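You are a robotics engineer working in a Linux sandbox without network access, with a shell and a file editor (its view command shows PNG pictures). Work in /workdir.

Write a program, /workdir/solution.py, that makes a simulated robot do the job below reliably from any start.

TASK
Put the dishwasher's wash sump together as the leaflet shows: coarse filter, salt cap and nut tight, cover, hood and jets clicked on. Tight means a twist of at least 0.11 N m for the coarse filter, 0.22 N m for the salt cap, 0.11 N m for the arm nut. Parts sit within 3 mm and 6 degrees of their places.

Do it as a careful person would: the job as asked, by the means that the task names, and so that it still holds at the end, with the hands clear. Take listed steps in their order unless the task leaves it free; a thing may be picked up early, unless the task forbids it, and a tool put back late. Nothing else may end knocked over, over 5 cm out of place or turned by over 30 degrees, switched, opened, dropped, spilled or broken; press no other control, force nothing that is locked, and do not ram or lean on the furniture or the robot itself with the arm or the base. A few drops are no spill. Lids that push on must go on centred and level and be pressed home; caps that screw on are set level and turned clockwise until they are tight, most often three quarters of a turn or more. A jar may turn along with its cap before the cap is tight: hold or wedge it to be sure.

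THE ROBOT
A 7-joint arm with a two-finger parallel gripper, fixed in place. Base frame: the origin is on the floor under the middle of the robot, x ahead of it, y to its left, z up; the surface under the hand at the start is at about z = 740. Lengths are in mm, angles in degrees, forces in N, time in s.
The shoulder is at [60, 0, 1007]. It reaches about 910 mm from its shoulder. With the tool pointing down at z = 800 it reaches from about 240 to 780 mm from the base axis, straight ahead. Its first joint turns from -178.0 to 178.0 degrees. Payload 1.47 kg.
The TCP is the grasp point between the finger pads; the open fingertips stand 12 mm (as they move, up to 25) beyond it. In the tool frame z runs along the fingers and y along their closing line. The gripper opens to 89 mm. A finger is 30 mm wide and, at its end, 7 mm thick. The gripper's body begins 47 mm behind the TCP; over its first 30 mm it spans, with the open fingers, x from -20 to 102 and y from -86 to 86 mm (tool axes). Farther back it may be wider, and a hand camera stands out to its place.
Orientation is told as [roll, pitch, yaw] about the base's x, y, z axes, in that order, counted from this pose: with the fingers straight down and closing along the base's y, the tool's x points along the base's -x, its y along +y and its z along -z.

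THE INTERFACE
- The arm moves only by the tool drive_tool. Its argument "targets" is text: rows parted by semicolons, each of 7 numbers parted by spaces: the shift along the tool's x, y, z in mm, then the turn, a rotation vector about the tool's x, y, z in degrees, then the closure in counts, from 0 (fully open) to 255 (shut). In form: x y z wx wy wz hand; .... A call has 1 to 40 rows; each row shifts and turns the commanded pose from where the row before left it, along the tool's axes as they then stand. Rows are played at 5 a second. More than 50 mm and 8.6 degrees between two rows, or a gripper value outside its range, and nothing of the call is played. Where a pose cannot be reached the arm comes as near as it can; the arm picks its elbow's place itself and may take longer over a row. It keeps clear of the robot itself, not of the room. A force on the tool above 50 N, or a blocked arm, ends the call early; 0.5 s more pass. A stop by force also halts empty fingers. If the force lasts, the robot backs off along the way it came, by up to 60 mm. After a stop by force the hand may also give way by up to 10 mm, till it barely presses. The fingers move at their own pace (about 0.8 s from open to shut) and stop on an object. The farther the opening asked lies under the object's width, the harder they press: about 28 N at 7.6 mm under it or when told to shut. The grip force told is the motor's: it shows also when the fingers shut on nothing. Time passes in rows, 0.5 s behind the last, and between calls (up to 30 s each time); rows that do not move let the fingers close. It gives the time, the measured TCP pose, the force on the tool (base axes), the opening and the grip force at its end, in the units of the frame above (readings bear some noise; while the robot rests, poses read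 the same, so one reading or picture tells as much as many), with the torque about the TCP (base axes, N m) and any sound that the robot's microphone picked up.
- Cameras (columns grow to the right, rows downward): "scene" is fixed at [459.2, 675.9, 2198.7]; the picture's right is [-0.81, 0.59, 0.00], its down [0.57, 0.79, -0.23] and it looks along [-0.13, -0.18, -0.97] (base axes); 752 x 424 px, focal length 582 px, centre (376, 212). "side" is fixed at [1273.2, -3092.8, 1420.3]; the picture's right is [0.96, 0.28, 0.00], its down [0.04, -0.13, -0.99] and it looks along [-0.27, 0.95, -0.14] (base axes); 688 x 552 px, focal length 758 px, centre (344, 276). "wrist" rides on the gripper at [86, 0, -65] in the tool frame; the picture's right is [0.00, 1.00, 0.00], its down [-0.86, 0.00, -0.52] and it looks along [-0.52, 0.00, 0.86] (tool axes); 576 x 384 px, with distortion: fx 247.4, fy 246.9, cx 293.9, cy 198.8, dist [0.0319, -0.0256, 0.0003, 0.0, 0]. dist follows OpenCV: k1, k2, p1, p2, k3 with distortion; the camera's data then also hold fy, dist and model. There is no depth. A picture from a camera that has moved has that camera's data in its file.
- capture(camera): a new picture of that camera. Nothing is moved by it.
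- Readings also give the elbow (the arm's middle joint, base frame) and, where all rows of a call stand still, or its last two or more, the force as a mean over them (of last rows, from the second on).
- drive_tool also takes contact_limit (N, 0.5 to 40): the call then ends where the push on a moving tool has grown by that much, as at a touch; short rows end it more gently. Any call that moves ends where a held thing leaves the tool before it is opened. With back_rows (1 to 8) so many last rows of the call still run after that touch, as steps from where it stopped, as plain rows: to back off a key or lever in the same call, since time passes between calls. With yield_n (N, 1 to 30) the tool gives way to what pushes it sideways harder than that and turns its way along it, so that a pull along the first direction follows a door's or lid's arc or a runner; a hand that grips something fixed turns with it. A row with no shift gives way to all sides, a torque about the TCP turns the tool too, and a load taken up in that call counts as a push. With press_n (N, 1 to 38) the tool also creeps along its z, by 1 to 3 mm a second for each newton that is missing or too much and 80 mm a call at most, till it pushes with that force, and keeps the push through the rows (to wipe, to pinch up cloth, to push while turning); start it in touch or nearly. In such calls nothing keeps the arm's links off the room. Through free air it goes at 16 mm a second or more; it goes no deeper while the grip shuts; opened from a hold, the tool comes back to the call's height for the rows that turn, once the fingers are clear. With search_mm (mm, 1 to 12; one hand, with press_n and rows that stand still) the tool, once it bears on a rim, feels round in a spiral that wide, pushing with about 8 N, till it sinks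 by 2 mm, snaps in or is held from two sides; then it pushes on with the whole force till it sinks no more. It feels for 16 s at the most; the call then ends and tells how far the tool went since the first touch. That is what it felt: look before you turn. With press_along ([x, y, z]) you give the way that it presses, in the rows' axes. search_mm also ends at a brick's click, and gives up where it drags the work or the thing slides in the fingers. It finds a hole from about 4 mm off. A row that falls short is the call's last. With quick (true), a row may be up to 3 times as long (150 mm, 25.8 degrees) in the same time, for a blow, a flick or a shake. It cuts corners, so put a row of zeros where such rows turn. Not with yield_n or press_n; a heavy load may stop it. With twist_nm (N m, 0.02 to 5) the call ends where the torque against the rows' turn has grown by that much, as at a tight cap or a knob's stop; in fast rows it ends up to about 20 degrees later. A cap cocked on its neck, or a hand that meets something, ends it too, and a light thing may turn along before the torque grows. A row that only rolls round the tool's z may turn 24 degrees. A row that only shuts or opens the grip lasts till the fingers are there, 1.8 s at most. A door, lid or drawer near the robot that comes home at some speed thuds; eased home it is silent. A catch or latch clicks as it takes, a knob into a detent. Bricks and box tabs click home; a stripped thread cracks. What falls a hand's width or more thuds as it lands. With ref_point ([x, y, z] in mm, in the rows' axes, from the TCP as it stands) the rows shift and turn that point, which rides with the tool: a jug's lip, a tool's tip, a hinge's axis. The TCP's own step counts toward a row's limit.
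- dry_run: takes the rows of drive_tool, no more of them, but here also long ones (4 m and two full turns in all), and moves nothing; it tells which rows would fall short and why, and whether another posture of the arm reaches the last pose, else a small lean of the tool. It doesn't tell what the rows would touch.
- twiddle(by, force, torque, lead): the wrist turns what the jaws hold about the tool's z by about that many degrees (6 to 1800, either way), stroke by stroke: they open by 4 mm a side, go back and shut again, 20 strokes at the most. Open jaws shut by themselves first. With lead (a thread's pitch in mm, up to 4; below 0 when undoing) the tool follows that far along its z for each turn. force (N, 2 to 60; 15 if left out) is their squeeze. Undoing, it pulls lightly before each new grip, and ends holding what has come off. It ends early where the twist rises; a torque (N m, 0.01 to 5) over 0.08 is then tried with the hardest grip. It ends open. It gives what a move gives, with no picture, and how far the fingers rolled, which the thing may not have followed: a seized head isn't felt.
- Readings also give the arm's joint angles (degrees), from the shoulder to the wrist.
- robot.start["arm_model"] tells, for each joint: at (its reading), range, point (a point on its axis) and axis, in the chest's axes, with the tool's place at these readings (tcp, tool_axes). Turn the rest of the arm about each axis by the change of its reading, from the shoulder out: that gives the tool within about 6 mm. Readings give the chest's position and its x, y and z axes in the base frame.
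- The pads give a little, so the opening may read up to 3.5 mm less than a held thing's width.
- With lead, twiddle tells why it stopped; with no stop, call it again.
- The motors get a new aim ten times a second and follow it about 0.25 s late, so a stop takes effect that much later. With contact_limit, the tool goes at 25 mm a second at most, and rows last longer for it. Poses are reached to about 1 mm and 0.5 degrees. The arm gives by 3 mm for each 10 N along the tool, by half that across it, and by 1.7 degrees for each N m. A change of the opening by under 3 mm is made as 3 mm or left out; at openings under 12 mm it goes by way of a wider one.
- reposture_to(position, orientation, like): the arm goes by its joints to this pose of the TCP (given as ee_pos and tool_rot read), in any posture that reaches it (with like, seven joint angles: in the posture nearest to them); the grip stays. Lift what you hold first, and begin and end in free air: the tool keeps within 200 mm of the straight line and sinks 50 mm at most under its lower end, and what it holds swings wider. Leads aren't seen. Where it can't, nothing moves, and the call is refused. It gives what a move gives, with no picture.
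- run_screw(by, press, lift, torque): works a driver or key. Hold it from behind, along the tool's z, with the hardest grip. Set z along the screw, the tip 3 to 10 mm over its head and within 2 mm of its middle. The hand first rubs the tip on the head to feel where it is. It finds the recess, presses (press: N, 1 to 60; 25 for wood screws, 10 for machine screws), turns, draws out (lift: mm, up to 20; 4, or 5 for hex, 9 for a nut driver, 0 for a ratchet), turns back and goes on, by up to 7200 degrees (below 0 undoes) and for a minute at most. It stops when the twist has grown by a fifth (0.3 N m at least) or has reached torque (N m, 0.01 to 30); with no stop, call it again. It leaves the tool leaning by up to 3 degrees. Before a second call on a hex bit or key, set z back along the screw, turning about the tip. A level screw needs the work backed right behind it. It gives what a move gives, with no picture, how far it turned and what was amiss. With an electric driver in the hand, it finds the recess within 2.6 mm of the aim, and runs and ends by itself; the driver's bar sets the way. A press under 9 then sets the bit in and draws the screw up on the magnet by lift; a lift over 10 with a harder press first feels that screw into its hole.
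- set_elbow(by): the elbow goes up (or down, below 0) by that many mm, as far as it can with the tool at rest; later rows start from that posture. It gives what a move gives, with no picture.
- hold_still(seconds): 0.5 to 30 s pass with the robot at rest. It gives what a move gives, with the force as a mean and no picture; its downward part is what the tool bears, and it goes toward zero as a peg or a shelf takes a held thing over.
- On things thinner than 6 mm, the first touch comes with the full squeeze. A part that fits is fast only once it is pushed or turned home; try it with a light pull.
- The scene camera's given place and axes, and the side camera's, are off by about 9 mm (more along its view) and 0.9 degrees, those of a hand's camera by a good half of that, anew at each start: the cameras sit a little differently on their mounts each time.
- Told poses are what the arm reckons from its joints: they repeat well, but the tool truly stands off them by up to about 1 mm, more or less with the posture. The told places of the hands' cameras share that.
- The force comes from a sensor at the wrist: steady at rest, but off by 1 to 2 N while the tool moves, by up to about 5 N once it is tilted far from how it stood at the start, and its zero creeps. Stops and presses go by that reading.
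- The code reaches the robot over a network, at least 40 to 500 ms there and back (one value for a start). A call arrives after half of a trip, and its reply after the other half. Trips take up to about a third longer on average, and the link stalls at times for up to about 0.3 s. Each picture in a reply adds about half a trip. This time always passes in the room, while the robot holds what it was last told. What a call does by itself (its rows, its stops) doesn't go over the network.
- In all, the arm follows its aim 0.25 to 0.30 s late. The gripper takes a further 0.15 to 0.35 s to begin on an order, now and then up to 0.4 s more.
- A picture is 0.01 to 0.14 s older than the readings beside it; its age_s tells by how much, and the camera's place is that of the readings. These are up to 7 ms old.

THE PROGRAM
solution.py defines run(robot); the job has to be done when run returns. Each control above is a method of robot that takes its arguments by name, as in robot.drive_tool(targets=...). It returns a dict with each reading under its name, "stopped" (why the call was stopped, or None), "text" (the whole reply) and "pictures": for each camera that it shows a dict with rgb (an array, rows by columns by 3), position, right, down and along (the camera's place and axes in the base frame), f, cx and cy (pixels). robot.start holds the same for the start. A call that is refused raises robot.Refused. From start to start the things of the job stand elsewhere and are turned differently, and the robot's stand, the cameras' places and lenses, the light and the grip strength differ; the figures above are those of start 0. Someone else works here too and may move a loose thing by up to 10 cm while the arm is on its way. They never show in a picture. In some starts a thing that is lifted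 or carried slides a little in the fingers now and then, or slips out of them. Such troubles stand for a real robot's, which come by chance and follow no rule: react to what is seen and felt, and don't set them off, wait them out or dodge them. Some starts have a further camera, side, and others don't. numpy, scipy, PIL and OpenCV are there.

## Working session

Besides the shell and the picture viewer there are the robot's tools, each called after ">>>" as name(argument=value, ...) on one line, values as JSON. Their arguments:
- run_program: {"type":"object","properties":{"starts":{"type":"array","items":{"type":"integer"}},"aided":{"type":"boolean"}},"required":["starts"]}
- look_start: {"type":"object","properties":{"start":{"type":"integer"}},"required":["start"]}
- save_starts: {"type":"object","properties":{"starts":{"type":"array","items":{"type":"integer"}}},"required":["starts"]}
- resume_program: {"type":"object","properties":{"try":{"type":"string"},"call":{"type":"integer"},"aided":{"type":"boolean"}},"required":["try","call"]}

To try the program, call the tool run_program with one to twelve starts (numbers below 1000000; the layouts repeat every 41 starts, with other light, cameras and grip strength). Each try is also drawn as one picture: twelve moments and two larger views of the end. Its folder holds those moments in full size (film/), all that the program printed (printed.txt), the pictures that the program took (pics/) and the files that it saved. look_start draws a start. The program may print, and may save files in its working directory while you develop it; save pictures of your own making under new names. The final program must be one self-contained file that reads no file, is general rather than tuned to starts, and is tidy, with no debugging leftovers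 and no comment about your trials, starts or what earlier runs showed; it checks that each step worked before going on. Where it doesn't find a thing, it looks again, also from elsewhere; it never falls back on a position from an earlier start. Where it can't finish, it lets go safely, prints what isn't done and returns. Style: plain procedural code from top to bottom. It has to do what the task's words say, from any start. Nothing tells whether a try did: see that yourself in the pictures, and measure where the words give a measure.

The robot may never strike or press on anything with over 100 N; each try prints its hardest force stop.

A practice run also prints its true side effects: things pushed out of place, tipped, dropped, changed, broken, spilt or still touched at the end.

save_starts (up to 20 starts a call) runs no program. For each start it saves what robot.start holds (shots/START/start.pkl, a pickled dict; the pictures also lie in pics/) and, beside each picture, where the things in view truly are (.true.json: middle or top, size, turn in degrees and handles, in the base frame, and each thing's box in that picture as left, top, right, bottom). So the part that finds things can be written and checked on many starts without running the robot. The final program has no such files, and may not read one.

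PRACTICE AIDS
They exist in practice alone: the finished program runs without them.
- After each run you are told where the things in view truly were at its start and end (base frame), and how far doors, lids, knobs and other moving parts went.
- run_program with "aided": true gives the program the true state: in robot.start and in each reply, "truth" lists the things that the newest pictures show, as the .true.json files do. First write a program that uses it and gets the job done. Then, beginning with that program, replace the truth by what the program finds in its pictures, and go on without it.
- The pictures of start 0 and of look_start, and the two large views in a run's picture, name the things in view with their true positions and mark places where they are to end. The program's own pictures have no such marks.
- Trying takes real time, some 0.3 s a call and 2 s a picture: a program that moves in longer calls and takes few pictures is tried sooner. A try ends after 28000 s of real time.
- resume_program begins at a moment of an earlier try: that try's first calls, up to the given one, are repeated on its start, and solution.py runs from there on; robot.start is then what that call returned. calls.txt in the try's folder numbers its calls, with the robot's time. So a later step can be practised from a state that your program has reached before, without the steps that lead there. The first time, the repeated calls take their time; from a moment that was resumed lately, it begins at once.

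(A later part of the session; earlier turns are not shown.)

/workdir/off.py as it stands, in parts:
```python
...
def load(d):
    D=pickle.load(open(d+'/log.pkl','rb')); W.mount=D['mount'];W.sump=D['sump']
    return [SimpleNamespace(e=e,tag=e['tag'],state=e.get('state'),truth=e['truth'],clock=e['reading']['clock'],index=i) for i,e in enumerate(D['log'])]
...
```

>>> run_program(starts=[121,122,123,124,125,126,127,128,129,130])

```text
start 121: the program ran to its end; ended at 930 s after 579 calls; force stops 0; side effects: none; picture: runs/047_start121/film.png
truly, at the start (base frame, mm): fine filter middle [472.0, 194.0, 763.0], turned 31.0 degrees; filter plate middle [324.0, 176.0, 749.0], turned 175.0 degrees; pump impeller middle [465.0, 117.0, 757.0], turned 102.0 degrees; pump seal middle [591.0, -305.0, 751.0], turned -91.0 degrees; check valve middle [366.0, -52.0, 756.0], turned 174.0 degrees; salt seal middle [506.0, -304.0, 751.0], turned -91.0 degrees; bearing ring middle [431.0, -303.0, 751.0], turned -91.0 degrees; spray arm middle [309.0, -42.0, 752.0], turned -87.0 degrees; coarse filter middle [580.0, -130.0, 764.0], turned -164.0 degrees; pump cover middle [356.0, 275.0, 753.0], turned 93.0 degrees; valve hood middle [311.0, -343.0, 754.0], turned 164.0 degrees; salt cap middle [423.0, -215.0, 750.0], turned 112.0 degrees; arm nut middle [381.0, -366.0, 749.0], turned -174.0 degrees; spray jet middle [457.0, -371.0, 748.0], turned -68.0 degrees; spray jet middle [356.0, -287.0, 748.0], turned -101.0 degrees; spray jet middle [290.0, -224.0, 748.0], turned 67.0 degrees
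truly, at the end (base frame, mm): fine filter middle [453.0, 14.0, 775.0], turned 111.0 degrees; filter plate middle [453.0, 15.0, 788.0], turned 140.0 degrees; pump seal middle [409.0, -67.0, 764.0], turned -94.0 degrees; spray arm middle [487.0, -57.0, 840.0], turned -90.0 degrees; coarse filter middle [453.0, 14.0, 786.0], turned -134.0 degrees; pump cover middle [409.0, -67.0, 779.0], turned 55.0 degrees; valve hood middle [405.0, -124.0, 775.0], turned -142.0 degrees; salt cap middle [491.0, -116.0, 780.0], turned 141.0 degrees; arm nut middle [487.0, -57.0, 856.0], turned -120.0 degrees; spray jet middle [487.0, 15.0, 852.0], turned 117.0 degrees; spray jet middle [487.0, -185.0, 852.0], turned -97.0 degrees; spray jet middle [487.0, 71.0, 852.0], turned 113.0 degrees; sump leaflet middle [742.0, -107.0, 873.0], turned -93.0 degrees; ring rest middle [511.0, -307.0, 744.0], turned -86.0 degrees
The coarse filter is tight: 0.20 N m after 354 degrees.
The salt cap is tight: 0.48 N m after 728 degrees.
The arm nut is tight: 0.20 N m after 2155 degrees.
The sump is put together.

start 122: the program ran to its end; ended at 1123 s after 627 calls; force stops 0; side effects: none; picture: runs/047_start122/film.png
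truly, at the start (base frame, mm): fine filter middle [375.0, 628.0, 763.0], turned 100.0 degrees; filter plate middle [199.0, 537.0, 749.0], turned 129.0 degrees; pump impeller middle [625.0, 425.0, 757.0], turned -28.0 degrees; pump seal middle [681.0, 266.0, 751.0], turned -35.0 degrees; check valve middle [563.0, 66.0, 756.0], turned -92.0 degrees; salt seal middle [632.0, 196.0, 751.0], turned -35.0 degrees; bearing ring middle [589.0, 135.0, 751.0], turned -35.0 degrees; spray arm middle [318.0, 347.0, 752.0], turned -40.0 degrees; coarse filter middle [523.0, 514.0, 764.0], turned -17.0 degrees; pump cover middle [332.0, 493.0, 753.0], turned 56.0 degrees; valve hood middle [698.0, 169.0, 754.0], turned 55.0 degrees; salt cap middle [570.0, 264.0, 750.0], turned -27.0 degrees; arm nut middle [517.0, 223.0, 749.0], turned -114.0 degrees; spray jet middle [828.0, 372.0, 748.0], turned 146.0 degrees; spray jet middle [724.0, 211.0, 748.0], turned 33.0 degrees; spray jet middle [615.0, 342.0, 748.0], turned -52.0 degrees
truly, at the end (base frame, mm): fine filter middle [417.0, 436.0, 775.0], turned -163.0 degrees; filter plate middle [417.0, 437.0, 788.0], turned 103.0 degrees; pump impeller middle [442.0, 348.0, 769.0], turned -41.0 degrees; pump seal middle [443.0, 348.0, 764.0], turned -12.0 degrees; spray arm middle [491.0, 410.0, 840.0], turned -45.0 degrees; coarse filter middle [416.0, 436.0, 786.0], turned -2.0 degrees; pump cover middle [443.0, 348.0, 779.0], turned 15.0 degrees; valve hood middle [480.0, 305.0, 775.0], turned -145.0 degrees; salt cap middle [535.0, 371.0, 780.0], turned -13.0 degrees; arm nut middle [491.0, 410.0, 856.0], turned 128.0 degrees; spray jet middle [401.0, 500.0, 852.0], turned 121.0 degrees; spray jet middle [582.0, 319.0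, 852.0], turned 30.0 degrees; spray jet middle [440.0, 461.0, 852.0], turned 154.0 degrees; ring rest middle [635.0, 200.0, 744.0], turned -35.0 degrees
The coarse filter is tight: 0.19 N m after 353 degrees.
The salt cap is tight: 0.35 N m after 723 degrees.
The arm nut is tight: 0.19 N m after 2159 degrees.
The sump is put together.

start 123: the program ran to its end; ended at 1351 s after 659 calls; force stops 0; side effects: none; picture: runs/047_start123/film.png
truly, at the start (base frame, mm): fine filter middle [147.0, 696.0, 763.0], turned -27.0 degrees; filter plate middle [34.0, 564.0, 749.0], turned 130.0 degrees; pump impeller middle [377.0, 557.0, 757.0], turned 38.0 degrees; pump seal middle [518.0, 267.0, 751.0], turned -51.0 degrees; check valve middle [414.0, 356.0, 756.0], turned -11.0 degrees; salt seal middle [452.0, 213.0, 751.0], turned -51.0 degrees; bearing ring middle [394.0, 166.0, 751.0], turned -51.0 degrees; spray arm middle [228.0, 336.0, 752.0], turned -44.0 degrees; coarse filter middle [239.0, 670.0, 764.0], turned -100.0 degrees; pump cover middle [163.0, 588.0, 753.0], turned -156.0 degrees; valve hood middle [366.0, 311.0, 754.0], turned -21.0 degrees; salt cap middle [507.0, 415.0, 750.0], turned -49.0 degrees; arm nut middle [478.0, 338.0, 749.0], turned -85.0 degrees; spray jet middle [232.0, 419.0, 748.0], turned -170.0 degrees; spray jet middle [231.0, 265.0, 748.0], turned -151.0 degrees; spray jet middle [489.0, 161.0, 748.0], turned -172.0 degrees
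truly, at the end (base frame, mm): fine filter middle [275.0, 508.0, 775.0], turned 65.0 degrees; filter plate middle [275.0, 508.0, 788.0], turned 111.0 degrees; spray arm middle [350.0, 481.0, 840.0], turned -44.0 degrees; coarse filter middle [275.0, 507.0, 786.0], turned -95.0 degrees; pump cover middle [301.0, 419.0, 779.0], turned 167.0 degrees; valve hood middle [339.0, 375.0, 775.0], turned -5.0 degrees; salt cap middle [394.0, 442.0, 780.0], turned -99.0 degrees; arm nut middle [349.0, 481.0, 856.0], turned 119.0 degrees; spray jet middle [258.0, 570.0, 852.0], turned 98.0 degrees; spray jet middle [298.0, 531.0, 852.0], turned 18.0 degrees; spray jet middle [441.0, 391.0, 852.0], turned -61.0 degrees; ring rest middle [457.0, 215.0, 744.0], turned -49.0 degrees; sump leaflet middle [494.0, 684.0, 873.0], turned -46.0 degrees; prong tip middle [506.0, 127.0, 749.0], turned -45.0 degrees; prong tip middle [471.0, 92.0, 749.0], turned -45.0 degrees
The coarse filter is tight: 0.20 N m after 355 degrees.
The salt cap is tight: 0.40 N m after 723 degrees.
The arm nut is tight: 0.19 N m after 2155 degrees.
Trying again: the spray jet slipped out of the fingers.
The sump is put together.

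start 124: the program ran to its end; ended at 1082 s after 632 calls; force stops 0; side effects: none; picture: runs/047_start124/film.png
truly, at the start (base frame, mm): fine filter middle [293.0, 705.0, 763.0], turned 156.0 degrees; filter plate middle [155.0, 549.0, 749.0], turned 87.0 degrees; pump impeller middle [334.0, 641.0, 757.0], turned -24.0 degrees; pump seal middle [577.0, 339.0, 751.0], turned -44.0 degrees; check valve middle [526.0, 119.0, 756.0], turned 81.0 degrees; salt seal middle [518.0, 278.0, 751.0], turned -44.0 degrees; bearing ring middle [466.0, 224.0, 751.0], turned -44.0 degrees; spray arm middle [334.0, 343.0, 752.0], turned -41.0 degrees; coarse filter middle [430.0, 597.0, 764.0], turned 24.0 degrees; pump cover middle [238.0, 652.0, 753.0], turned 52.0 degrees; valve hood middle [702.0, 355.0, 754.0], turned 69.0 degrees; salt cap middle [524.0, 513.0, 750.0], turned 124.0 degrees; arm nut middle [683.0, 252.0, 749.0], turned -104.0 degrees; spray jet middle [627.0, 260.0, 748.0], turned 141.0 degrees; spray jet middle [443.0, 168.0, 748.0], turned -161.0 degrees; spray jet middle [175.0, 433.0, 748.0], turned 50.0 degrees
truly, at the end (base frame, mm): fine filter middle [381.0, 472.0, 775.0], turned -116.0 degrees; filter plate middle [381.0, 472.0, 788.0], turned 67.0 degrees; pump seal middle [407.0, 383.0, 764.0], turned -8.0 degrees; spray arm middle [456.0, 445.0, 840.0], turned -43.0 degrees; coarse filter middle [381.0, 472.0, 786.0], turned 38.0 degrees; pump cover middle [407.0, 383.0, 779.0], turned 7.0 degrees; valve hood middle [445.0, 340.0, 775.0], turned 106.0 degrees; salt cap middle [500.0, 407.0, 780.0], turned 159.0 degrees; arm nut middle [455.0, 445.0, 856.0], turned -36.0 degrees; spray jet middle [549.0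, 358.0, 852.0], turned 104.0 degrees; spray jet middle [403.0, 495.0, 852.0], turned 47.0 degrees; spray jet middle [362.0, 533.0, 852.0], turned 30.0 degrees; ring rest middle [522.0, 281.0, 744.0], turned -44.0 degrees
The coarse filter is tight: 0.19 N m after 353 degrees.
The salt cap is tight: 0.50 N m after 730 degrees.
The arm nut is tight: 0.20 N m after 2155 degrees.
The sump is put together.

start 125: the program ran to its end; ended at 1056 s after 625 calls; force stops 0; side effects: none; picture: runs/047_start125/film.png
truly, at the start (base frame, mm): fine filter middle [158.0, 590.0, 763.0], turned 118.0 degrees; filter plate middle [32.0, 567.0, 749.0], turned 31.0 degrees; pump impeller middle [94.0, 642.0, 757.0], turned 31.0 degrees; pump seal middle [548.0, 368.0, 751.0], turned -41.0 degrees; check valve middle [391.0, 141.0, 756.0], turned 152.0 degrees; salt seal middle [492.0, 304.0, 751.0], turned -41.0 degrees; bearing ring middle [442.0, 248.0, 751.0], turned -41.0 degrees; spray arm middle [224.0, 369.0, 752.0], turned -44.0 degrees; coarse filter middle [226.0, 762.0, 764.0], turned -98.0 degrees; pump cover middle [278.0, 674.0, 753.0], turned -176.0 degrees; valve hood middle [392.0, 323.0, 754.0], turned -61.0 degrees; salt cap middle [645.0, 380.0, 750.0], turned 117.0 degrees; arm nut middle [436.0, 168.0, 749.0], turned -8.0 degrees; spray jet middle [353.0, 221.0, 748.0], turned -35.0 degrees; spray jet middle [194.0, 330.0, 748.0], turned 112.0 degrees; spray jet middle [470.0, 214.0, 748.0], turned 46.0 degrees
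truly, at the end (base frame, mm): fine filter middle [276.0, 507.0, 775.0], turned -153.0 degrees; filter plate middle [276.0, 507.0, 788.0], turned 9.0 degrees; check valve middle [339.0, 376.0, 768.0], turned -26.0 degrees; spray arm middle [350.0, 481.0, 840.0], turned -45.0 degrees; coarse filter middle [275.0, 507.0, 786.0], turned -151.0 degrees; pump cover middle [301.0, 419.0, 779.0], turned 152.0 degrees; valve hood middle [339.0, 375.0, 775.0], turned -30.0 degrees; salt cap middle [394.0, 442.0, 780.0], turned 146.0 degrees; arm nut middle [349.0, 481.0, 856.0], turned 67.0 degrees; spray jet middle [299.0, 531.0, 852.0], turned 152.0 degrees; spray jet middle [259.0, 571.0, 852.0], turned 17.0 degrees; spray jet middle [440.0, 390.0, 852.0], turned 43.0 degrees; ring rest middle [495.0, 308.0, 744.0], turned -41.0 degrees; sump leaflet middle [515.0, 660.0, 873.0], turned -48.0 degrees; prong tip middle [506.0, 127.0, 749.0], turned -45.0 degrees; prong tip middle [471.0, 92.0, 749.0], turned -45.0 degrees
The coarse filter is tight: 0.19 N m after 355 degrees.
The salt cap is tight: 0.50 N m after 725 degrees.
The arm nut is tight: 0.19 N m after 2157 degrees.
Trying again: the spray jet is not where it was.
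The sump is put together.

start 126: the program ran to its end; ended at 1051 s after 625 calls; force stops 0; side effects: none; picture: runs/047_start126/film.png
truly, at the start (base frame, mm): fine filter middle [505.0, 311.0, 763.0], turned -55.0 degrees; filter plate middle [326.0, 303.0, 749.0], turned -65.0 degrees; pump impeller middle [433.0, 370.0, 757.0], turned -79.0 degrees; pump seal middle [590.0, -213.0, 751.0], turned -95.0 degrees; check valve middle [270.0, -271.0, 756.0], turned -31.0 degrees; salt seal middle [506.0, -206.0, 751.0], turned -95.0 degrees; bearing ring middle [431.0, -200.0, 751.0], turned -95.0 degrees; spray arm middle [286.0, 46.0, 752.0], turned -88.0 degrees; coarse filter middle [565.0, 225.0, 764.0], turned -146.0 degrees; pump cover middle [624.0, 339.0, 753.0], turned 133.0 degrees; valve hood middle [370.0, -147.0, 754.0], turned -148.0 degrees; salt cap middle [573.0, -88.0, 750.0], turned -105.0 degrees; arm nut middle [449.0, -271.0, 749.0], turned 22.0 degrees; spray jet middle [338.0, 9.0, 748.0], turned 106.0 degrees; spray jet middle [265.0, -150.0, 748.0], turned -167.0 degrees; spray jet middle [403.0, -90.0, 748.0], turned -168.0 degrees
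truly, at the end (base frame, mm): fine filter middle [453.0, 114.0, 775.0], turned 25.0 degrees; filter plate middle [453.0, 114.0, 788.0], turned -99.0 degrees; pump impeller middle [409.0, 32.0, 769.0], turned -113.0 degrees; pump seal middle [409.0, 33.0, 764.0], turned -96.0 degrees; spray arm middle [487.0, 43.0, 840.0], turned -89.0 degrees; coarse filter middle [453.0, 114.0, 786.0], turned -149.0 degrees; pump cover middle [409.0, 33.0, 779.0], turned 87.0 degrees; valve hood middle [405.0, -24.0, 775.0], turned -104.0 degrees; salt cap middle [491.0, -16.0, 780.0], turned -87.0 degrees; arm nut middle [487.0, 43.0, 856.0], turned 75.0 degrees; spray jet middle [485.0, 171.0, 852.0], turned -160.0 degrees; spray jet middle [486.0, 115.0, 852.0], turned 39.0 degrees; spray jet middle [489.0, -85.0, 852.0], turned 88.0 degrees; sump leaflet middle [760.0, 64.0, 873.0], turned -97.0 degrees; ring rest middle [510.0, -206.0, 744.0], turned -95.0 degrees
The coarse filter is tight: 0.19 N m after 359 degrees.
The salt cap is tight: 0.44 N m after 729 degrees.
The arm nut is tight: 0.18 N m after 2151 degrees.
Trying again: the fingers missed the spray jet.
The sump is put together.

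start 127: the program ran to its end; ended at 1334 s after 734 calls; force stops 0; side effects: none; picture: runs/047_start127/film.png
truly, at the start (base frame, mm): fine filter middle [302.0, 571.0, 763.0], turned 173.0 degrees; filter plate middle [22.0, 519.0, 749.0], turned -121.0 degrees; pump seal middle [570.0, 305.0, 751.0], turned -33.0 degrees; check valve middle [453.0, 62.0, 756.0], turned 71.0 degrees; salt seal middle [523.0, 234.0, 751.0], turned -33.0 degrees; bearing ring middle [482.0, 171.0, 751.0], turned -33.0 degrees; spray arm middle [170.0, 316.0, 752.0], turned -50.0 degrees; coarse filter middle [355.0, 493.0, 764.0], turned -76.0 degrees; valve hood middle [378.0, 218.0, 754.0], turned -113.0 degrees; salt cap middle [316.0, 158.0, 750.0], turned -28.0 degrees; arm nut middle [646.0, 263.0, 749.0], turned -130.0 degrees; spray jet middle [562.0, 173.0, 748.0], turned 13.0 degrees; spray jet middle [420.0, 292.0, 748.0], turned -7.0 degrees; spray jet middle [406.0, 145.0, 748.0], turned -98.0 degrees; sump leaflet middle [479.0, 618.0, 873.0], turned -47.0 degrees; ring rest middle [526.0, 238.0, 744.0], turned -33.0 degrees
truly, at the end (base frame, mm): fine filter middle [275.0, 436.0, 775.0], turned -69.0 degrees; filter plate middle [275.0, 437.0, 788.0], turned -177.0 degrees; check valve middle [339.0, 304.0, 768.0], turned -122.0 degrees; spray arm middle [350.0, 410.0, 840.0], turned -44.0 degrees; coarse filter middle [275.0, 436.0, 786.0], turned -115.0 degrees; pump cover middle [301.0, 348.0, 779.0], turned -120.0 degrees; valve hood middle [339.0, 305.0, 775.0], turned -71.0 degrees; salt cap middle [394.0, 371.0, 780.0], turned 3.0 degrees; arm nut middle [349.0, 410.0, 856.0], turned -36.0 degrees; spray jet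 middle [298.0, 460.0, 852.0], turned -169.0 degrees; spray jet middle [257.0, 498.0, 852.0], turned -144.0 degrees; spray jet middle [442.0, 321.0, 852.0], turned 24.0 degrees; sump leaflet middle [479.0, 618.0, 873.0], turned -47.0 degrees; ring rest middle [527.0, 239.0, 744.0], turned -32.0 degrees
Trying again: the filter plate slipped out of the fingers.
Trying again: the filter plate slipped out of the fingers.
The coarse filter is tight: 0.19 N m after 355 degrees.
The salt cap is tight: 0.37 N m after 729 degrees.
The arm nut is tight: 0.20 N m after 2158 degrees.
Trying again: the fingers missed the spray jet.
The sump is put together.

start 128: the program ran to its end; ended at 1068 s after 644 calls; force stops 0; side effects: none; picture: runs/047_start128/film.png
truly, at the start (base frame, mm): fine filter middle [246.0, 666.0, 763.0], turned 109.0 degrees; filter plate middle [96.0, 497.0, 749.0], turned 40.0 degrees; pump impeller middle [263.0, 534.0, 757.0], turned -131.0 degrees; pump seal middle [588.0, 270.0, 751.0], turned -57.0 degrees; check valve middle [555.0, 406.0, 756.0], turned -4.0 degrees; salt seal middle [516.0, 224.0, 751.0], turned -57.0 degrees; bearing ring middle [453.0, 183.0, 751.0], turned -57.0 degrees; spray arm middle [289.0, 296.0, 752.0], turned -45.0 degrees; coarse filter middle [444.0, 490.0, 764.0], turned -36.0 degrees; pump cover middle [357.0, 590.0, 753.0], turned 66.0 degrees; valve hood middle [752.0, 308.0, 754.0], turned -72.0 degrees; salt cap middle [582.0, 138.0, 750.0], turned -49.0 degrees; arm nut middle [631.0, 322.0, 749.0], turned -92.0 degrees; spray jet middle [136.0, 403.0, 748.0], turned 60.0 degrees; spray jet middle [433.0, 248.0, 748.0], turned -155.0 degrees; spray jet middle [674.0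, 259.0, 748.0], turned -143.0 degrees
truly, at the end (base frame, mm): fine filter middle [345.0, 437.0, 775.0], turned -167.0 degrees; filter plate middle [345.0, 437.0, 788.0], turned 19.0 degrees; spray arm middle [420.0, 410.0, 840.0], turned -45.0 degrees; coarse filter middle [346.0, 436.0, 786.0], turned 3.0 degrees; pump cover middle [372.0, 348.0, 779.0], turned 33.0 degrees; valve hood middle [409.0, 305.0, 775.0], turned -119.0 degrees; salt cap middle [465.0, 371.0, 780.0], turned 178.0 degrees; arm nut middle [420.0, 410.0, 856.0], turned -31.0 degrees; spray jet middle [329.0, 500.0, 852.0], turned 36.0 degrees; spray jet middle [511.0, 320.0, 852.0], turned -164.0 degrees; spray jet middle [369.0, 461.0, 852.0], turned 47.0 degrees; ring rest middle [523.0, 227.0, 744.0], turned -57.0 degrees; sump leaflet middle [608.0, 615.0, 873.0], turned -41.0 degrees
Trying again: the fine filter is not where it was.
The coarse filter is tight: 0.19 N m after 353 degrees.
Trying again: the check valve slipped out of the fingers.
The salt cap is tight: 0.48 N m after 729 degrees.
The arm nut is tight: 0.19 N m after 2152 degrees.
The sump is put together.

start 129: the program ran to its end; ended at 1233 s after 649 calls; force stops 0; side effects: none; picture: runs/047_start129/film.png
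truly, at the start (base frame, mm): fine filter middle [251.0, 764.0, 763.0], turned -24.0 degrees; filter plate middle [147.0, 511.0, 749.0], turned -42.0 degrees; pump impeller middle [60.0, 562.0, 757.0], turned -52.0 degrees; pump seal middle [639.0, 368.0, 751.0], turned -43.0 degrees; check valve middle [526.0, 453.0, 756.0], turned 122.0 degrees; salt seal middle [581.0, 306.0, 751.0], turned -43.0 degrees; bearing ring middle [530.0, 251.0, 751.0], turned -43.0 degrees; spray arm middle [312.0, 374.0, 752.0], turned -43.0 degrees; coarse filter middle [329.0, 657.0, 764.0], turned 111.0 degrees; pump cover middle [208.0, 631.0, 753.0], turned 18.0 degrees; valve hood middle [560.0, 208.0, 754.0], turned 23.0 degrees; salt cap middle [451.0, 564.0, 750.0], turned -112.0 degrees; arm nut middle [400.0, 197.0, 749.0], turned 124.0 degrees; spray jet middle [472.0, 278.0, 748.0], turned 176.0 degrees; spray jet middle [685.0, 327.0, 748.0], turned 171.0 degrees; spray jet middle [679.0, 423.0, 748.0], turned 71.0 degrees
truly, at the end (base frame, mm): fine filter middle [346.0, 508.0, 775.0], turned 70.0 degrees; filter plate middle [345.0, 508.0, 788.0], turned -67.0 degrees; pump impeller middle [372.0, 418.0, 769.0], turned -86.0 degrees; pump seal middle [372.0, 418.0, 764.0], turned -160.0 degrees; salt seal middle [464.0, 442.0, 768.0], turned -38.0 degrees; spray arm middle [420.0, 480.0, 840.0], turned -45.0 degrees; coarse filter middle [346.0, 507.0, 786.0], turned 113.0 degrees; pump cover middle [372.0, 419.0, 779.0], turned -29.0 degrees; valve hood middle [409.0, 375.0, 775.0], turned 56.0 degrees; salt cap middle [465.0, 442.0, 780.0], turned -152.0 degrees; arm nut middle [420.0, 481.0, 856.0], turned 17.0 degrees; spray jet middle [369.0, 531.0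, 852.0], turned 7.0 degrees; spray jet middle [511.0, 390.0, 852.0], turned 168.0 degrees; spray jet middle [329.0, 571.0, 852.0], turned 112.0 degrees; ring rest middle [585.0, 310.0, 744.0], turned -43.0 degrees; prong tip middle [542.0, 92.0, 749.0], turned -45.0 degrees
The coarse filter is tight: 0.20 N m after 356 degrees.
The salt cap is tight: 0.35 N m after 727 degrees.
The arm nut is tight: 0.19 N m after 2153 degrees.
The sump is put together.

start 130: the program ran to its end; ended at 1005 s after 592 calls; force stops 0; side effects: none; picture: runs/047_start130/film.png
truly, at the start (base frame, mm): fine filter middle [290.0, 622.0, 763.0], turned 17.0 degrees; filter plate middle [97.0, 475.0, 749.0], turned 62.0 degrees; pump impeller middle [198.0, 638.0, 757.0], turned -97.0 degrees; pump seal middle [639.0, 292.0, 751.0], turned -45.0 degrees; check valve middle [694.0, 256.0, 756.0], turned 163.0 degrees; salt seal middle [578.0, 232.0, 751.0], turned -45.0 degrees; bearing ring middle [525.0, 179.0, 751.0], turned -45.0 degrees; spray arm middle [268.0, 301.0, 752.0], turned -43.0 degrees; coarse filter middle [358.0, 570.0, 764.0], turned 49.0 degrees; pump cover middle [236.0, 532.0, 753.0], turned -137.0 degrees; valve hood middle [709.0, 332.0, 754.0], turned 108.0 degrees; salt cap middle [544.0, 311.0, 750.0], turned 91.0 degrees; arm nut middle [562.0, 143.0, 749.0], turned 12.0 degrees; spray jet middle [463.0, 161.0, 748.0], turned 46.0 degrees; spray jet middle [457.0, 265.0, 748.0], turned 132.0 degrees; spray jet middle [424.0, 143.0, 748.0], turned -151.0 degrees
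truly, at the end (base frame, mm): fine filter middle [346.0, 436.0, 775.0], turned 107.0 degrees; filter plate middle [346.0, 436.0, 788.0], turned 37.0 degrees; spray arm middle [420.0, 410.0, 840.0], turned -44.0 degrees; coarse filter middle [346.0, 436.0, 786.0], turned 57.0 degrees; pump cover middle [372.0, 348.0, 779.0], turned -178.0 degrees; valve hood middle [409.0, 305.0, 775.0], turned 146.0 degrees; salt cap middle [465.0, 371.0, 780.0], turned 112.0 degrees; arm nut middle [420.0, 410.0, 856.0], turned 82.0 degrees; spray jet middle [513.0, 322.0, 852.0], turned 20.0 degrees; spray jet middle [369.0, 460.0, 852.0], turned -157.0 degrees; spray jet middle [328.0, 499.0, 852.0], turned -118.0 degrees; sump leaflet middle [564.0, 569.0, 873.0], turned -46.0 degrees; ring rest middle [582.0, 235.0, 744.0], turned -45.0 degrees
The coarse filter is tight: 0.19 N m after 354 degrees.
The salt cap is tight: 0.40 N m after 727 degrees.
The arm nut is tight: 0.20 N m after 2162 degrees.
The sump is put together.
```

View /workdir/runs/047_start127/film.png

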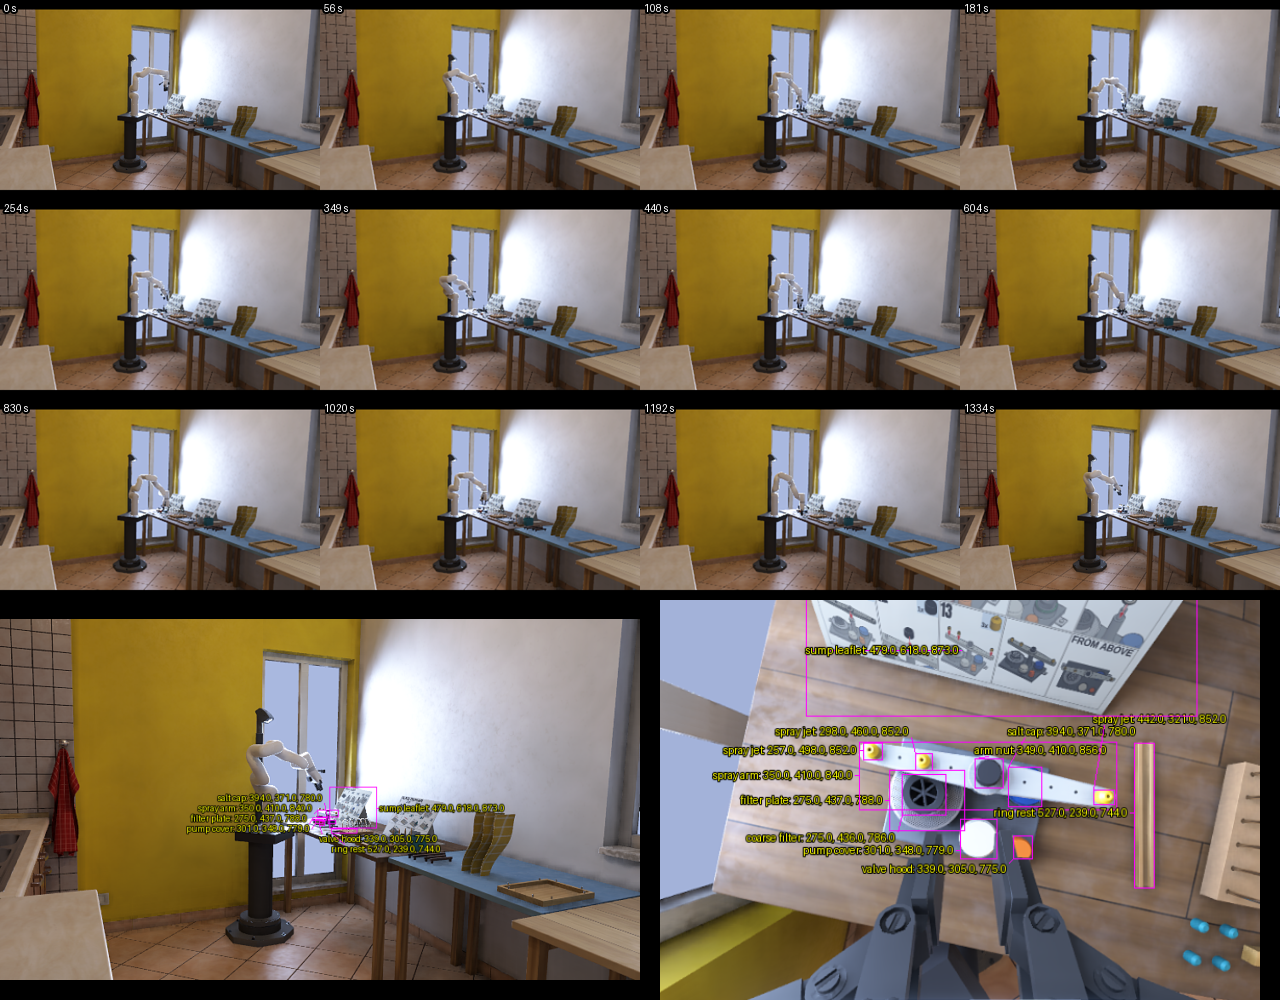

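```bash
cd /workdir; for s in 126 127; do ls runs/047_start$s; wc -l runs/047_start$s/calls.txt; done; sed -n 1,5p runs/047_start126/calls.txt | cut -c1-250; grep -il "crack" runs/047_*/calls.txt; cat runs/047_start126/printed.txt
```

```text
calls.txt
film
film.png
pics
printed.txt
solution.py
623 runs/047_start126/calls.txt
calls.txt
film
film.png
pics
printed.txt
solution.py
734 runs/047_start127/calls.txt
1 3.6 s reposture_to
2 5.7 s drive_tool
3 5.9 s capture
4 10.8 s drive_tool
5 10.9 s capture
The coarse filter is tight: 0.19 N m after 359 degrees.
The salt cap is tight: 0.44 N m after 729 degrees.
The arm nut is tight: 0.18 N m after 2151 degrees.
Trying again: the fingers missed the spray jet.
The sump is put together.
```

```bash
cd /workdir; cat > y15.py <<'E'
import sys,glob,json,numpy as np,cv2
R=sys.argv[1]; lo=int(sys.argv[2]); hi=int(sys.argv[3])
ids=sorted((f.split('/')[-1][:-10] for f in glob.glob('runs/%s/pics/*_wrist.png'%R)),key=int)
ims=[]
for i in ids:
    if lo<=int(i)<=hi:
        p=json.load(open('runs/%s/pics/%s_wrist.json'%(R,i))); print(i,np.round(p['position']).tolist(),end='; ')
        im=cv2.imread('runs/%s/pics/%s_wrist.png'%(R,i)); cv2.putText(im,i,(5,25),0,0.9,(0,0,255),2); ims.append(cv2.resize(im,(384,256)))
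n=4
while len(ims)%n: ims.append(0*ims[0])
cv2.imwrite('m.png',np.vstack([np.hstack(ims[k:k+n]) for k in range(0,len(ims),n)]))
E
python y15.py 047_start126 300 700
```

```text
309 [359.0, -38.0, 901.0]; 312 [531.0, -184.0, 933.0]; 321 [511.0, 10.0, 933.0]; 329 [511.0, 20.0, 917.0]; 334 [511.0, 19.0, 916.0]; 340 [511.0, 18.0, 916.0]; 345 [510.0, 19.0, 916.0]; 352 [527.0, -94.0, 902.0]; 355 [603.0, -168.0, 888.0]; 364 [552.0, -77.0, 891.0]; 424 [545.0, -82.0, 899.0]; 426 [517.0, -213.0, 891.0]; 435 [572.0, 45.0, 960.0]; 444 [573.0, 44.0, 952.0]; 446 [283.0, 132.0, 890.0]; 455 [485.0, 129.0, 966.0]; 464 [485.0, 129.0, 957.0]; 465 [485.0, 129.0, 957.0]; 470 [455.0, -185.0, 890.0]; 479 [430.0, 109.0, 969.0]; 539 [436.0, 114.0, 977.0]; 542 [261.0, 48.0, 891.0]; 558 [344.0, -190.0, 1040.0]; 563 [544.0, -189.0, 1040.0]; 566 [580.0, 60.0, 1037.0]; 570 [543.0, 311.0, 1040.0]; 573 [343.0, 310.0, 1040.0]; 578 [380.0, 60.0, 1037.0]; 580 [443.0, 20.0, 1040.0]; 583 [319.0, -112.0, 891.0]; 592 [486.0, 2.0, 972.0]; 616 [302.0, -72.0, 891.0]; 629 [486.0, 84.0, 972.0]; 646 [261.0, 103.0, 889.0]; 657 [486.0, 85.0, 972.0]; 
```

```bash
cd /workdir; python y15.py 047_start126 539 590; sed -n 495,530p runs/047_start126/calls.txt | tr '\n' ';'
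```

```text
539 [436.0, 114.0, 977.0]; 542 [261.0, 48.0, 891.0]; 558 [344.0, -190.0, 1040.0]; 563 [544.0, -189.0, 1040.0]; 566 [580.0, 60.0, 1037.0]; 570 [543.0, 311.0, 1040.0]; 573 [343.0, 310.0, 1040.0]; 578 [380.0, 60.0, 1037.0]; 580 [443.0, 20.0, 1040.0]; 583 [319.0, -112.0, 891.0]; 495 841.4 s drive_tool;496 843.8 s drive_tool;497 845.5 s drive_tool;498 846.8 s drive_tool;499 848.7 s drive_tool;500 851.0 s drive_tool;501 852.2 s drive_tool;502 856.9 s drive_tool;503 858.2 s reposture_to;504 859.2 s reposture_to;505 861.0 s drive_tool;506 862.4 s reposture_to;507 864.0 s drive_tool;508 864.4 s capture;509 866.5 s drive_tool;510 867.7 s reposture_to;511 869.0 s reposture_to;512 869.1 s capture;513 871.5 s drive_tool;514 872.9 s reposture_to;515 873.0 s capture;516 875.3 s drive_tool;517 876.5 s reposture_to;518 877.9 s reposture_to;519 878.1 s capture;520 880.1 s drive_tool;521 881.3 s reposture_to;522 881.5 s capture;523 883.2 s drive_tool;524 884.4 s reposture_to;525 885.7 s drive_tool;526 887.0 s reposture_to;527 887.1 s capture;528 888.7 s drive_tool;529 888.9 s capture;530 896.0 s drive_tool;
```

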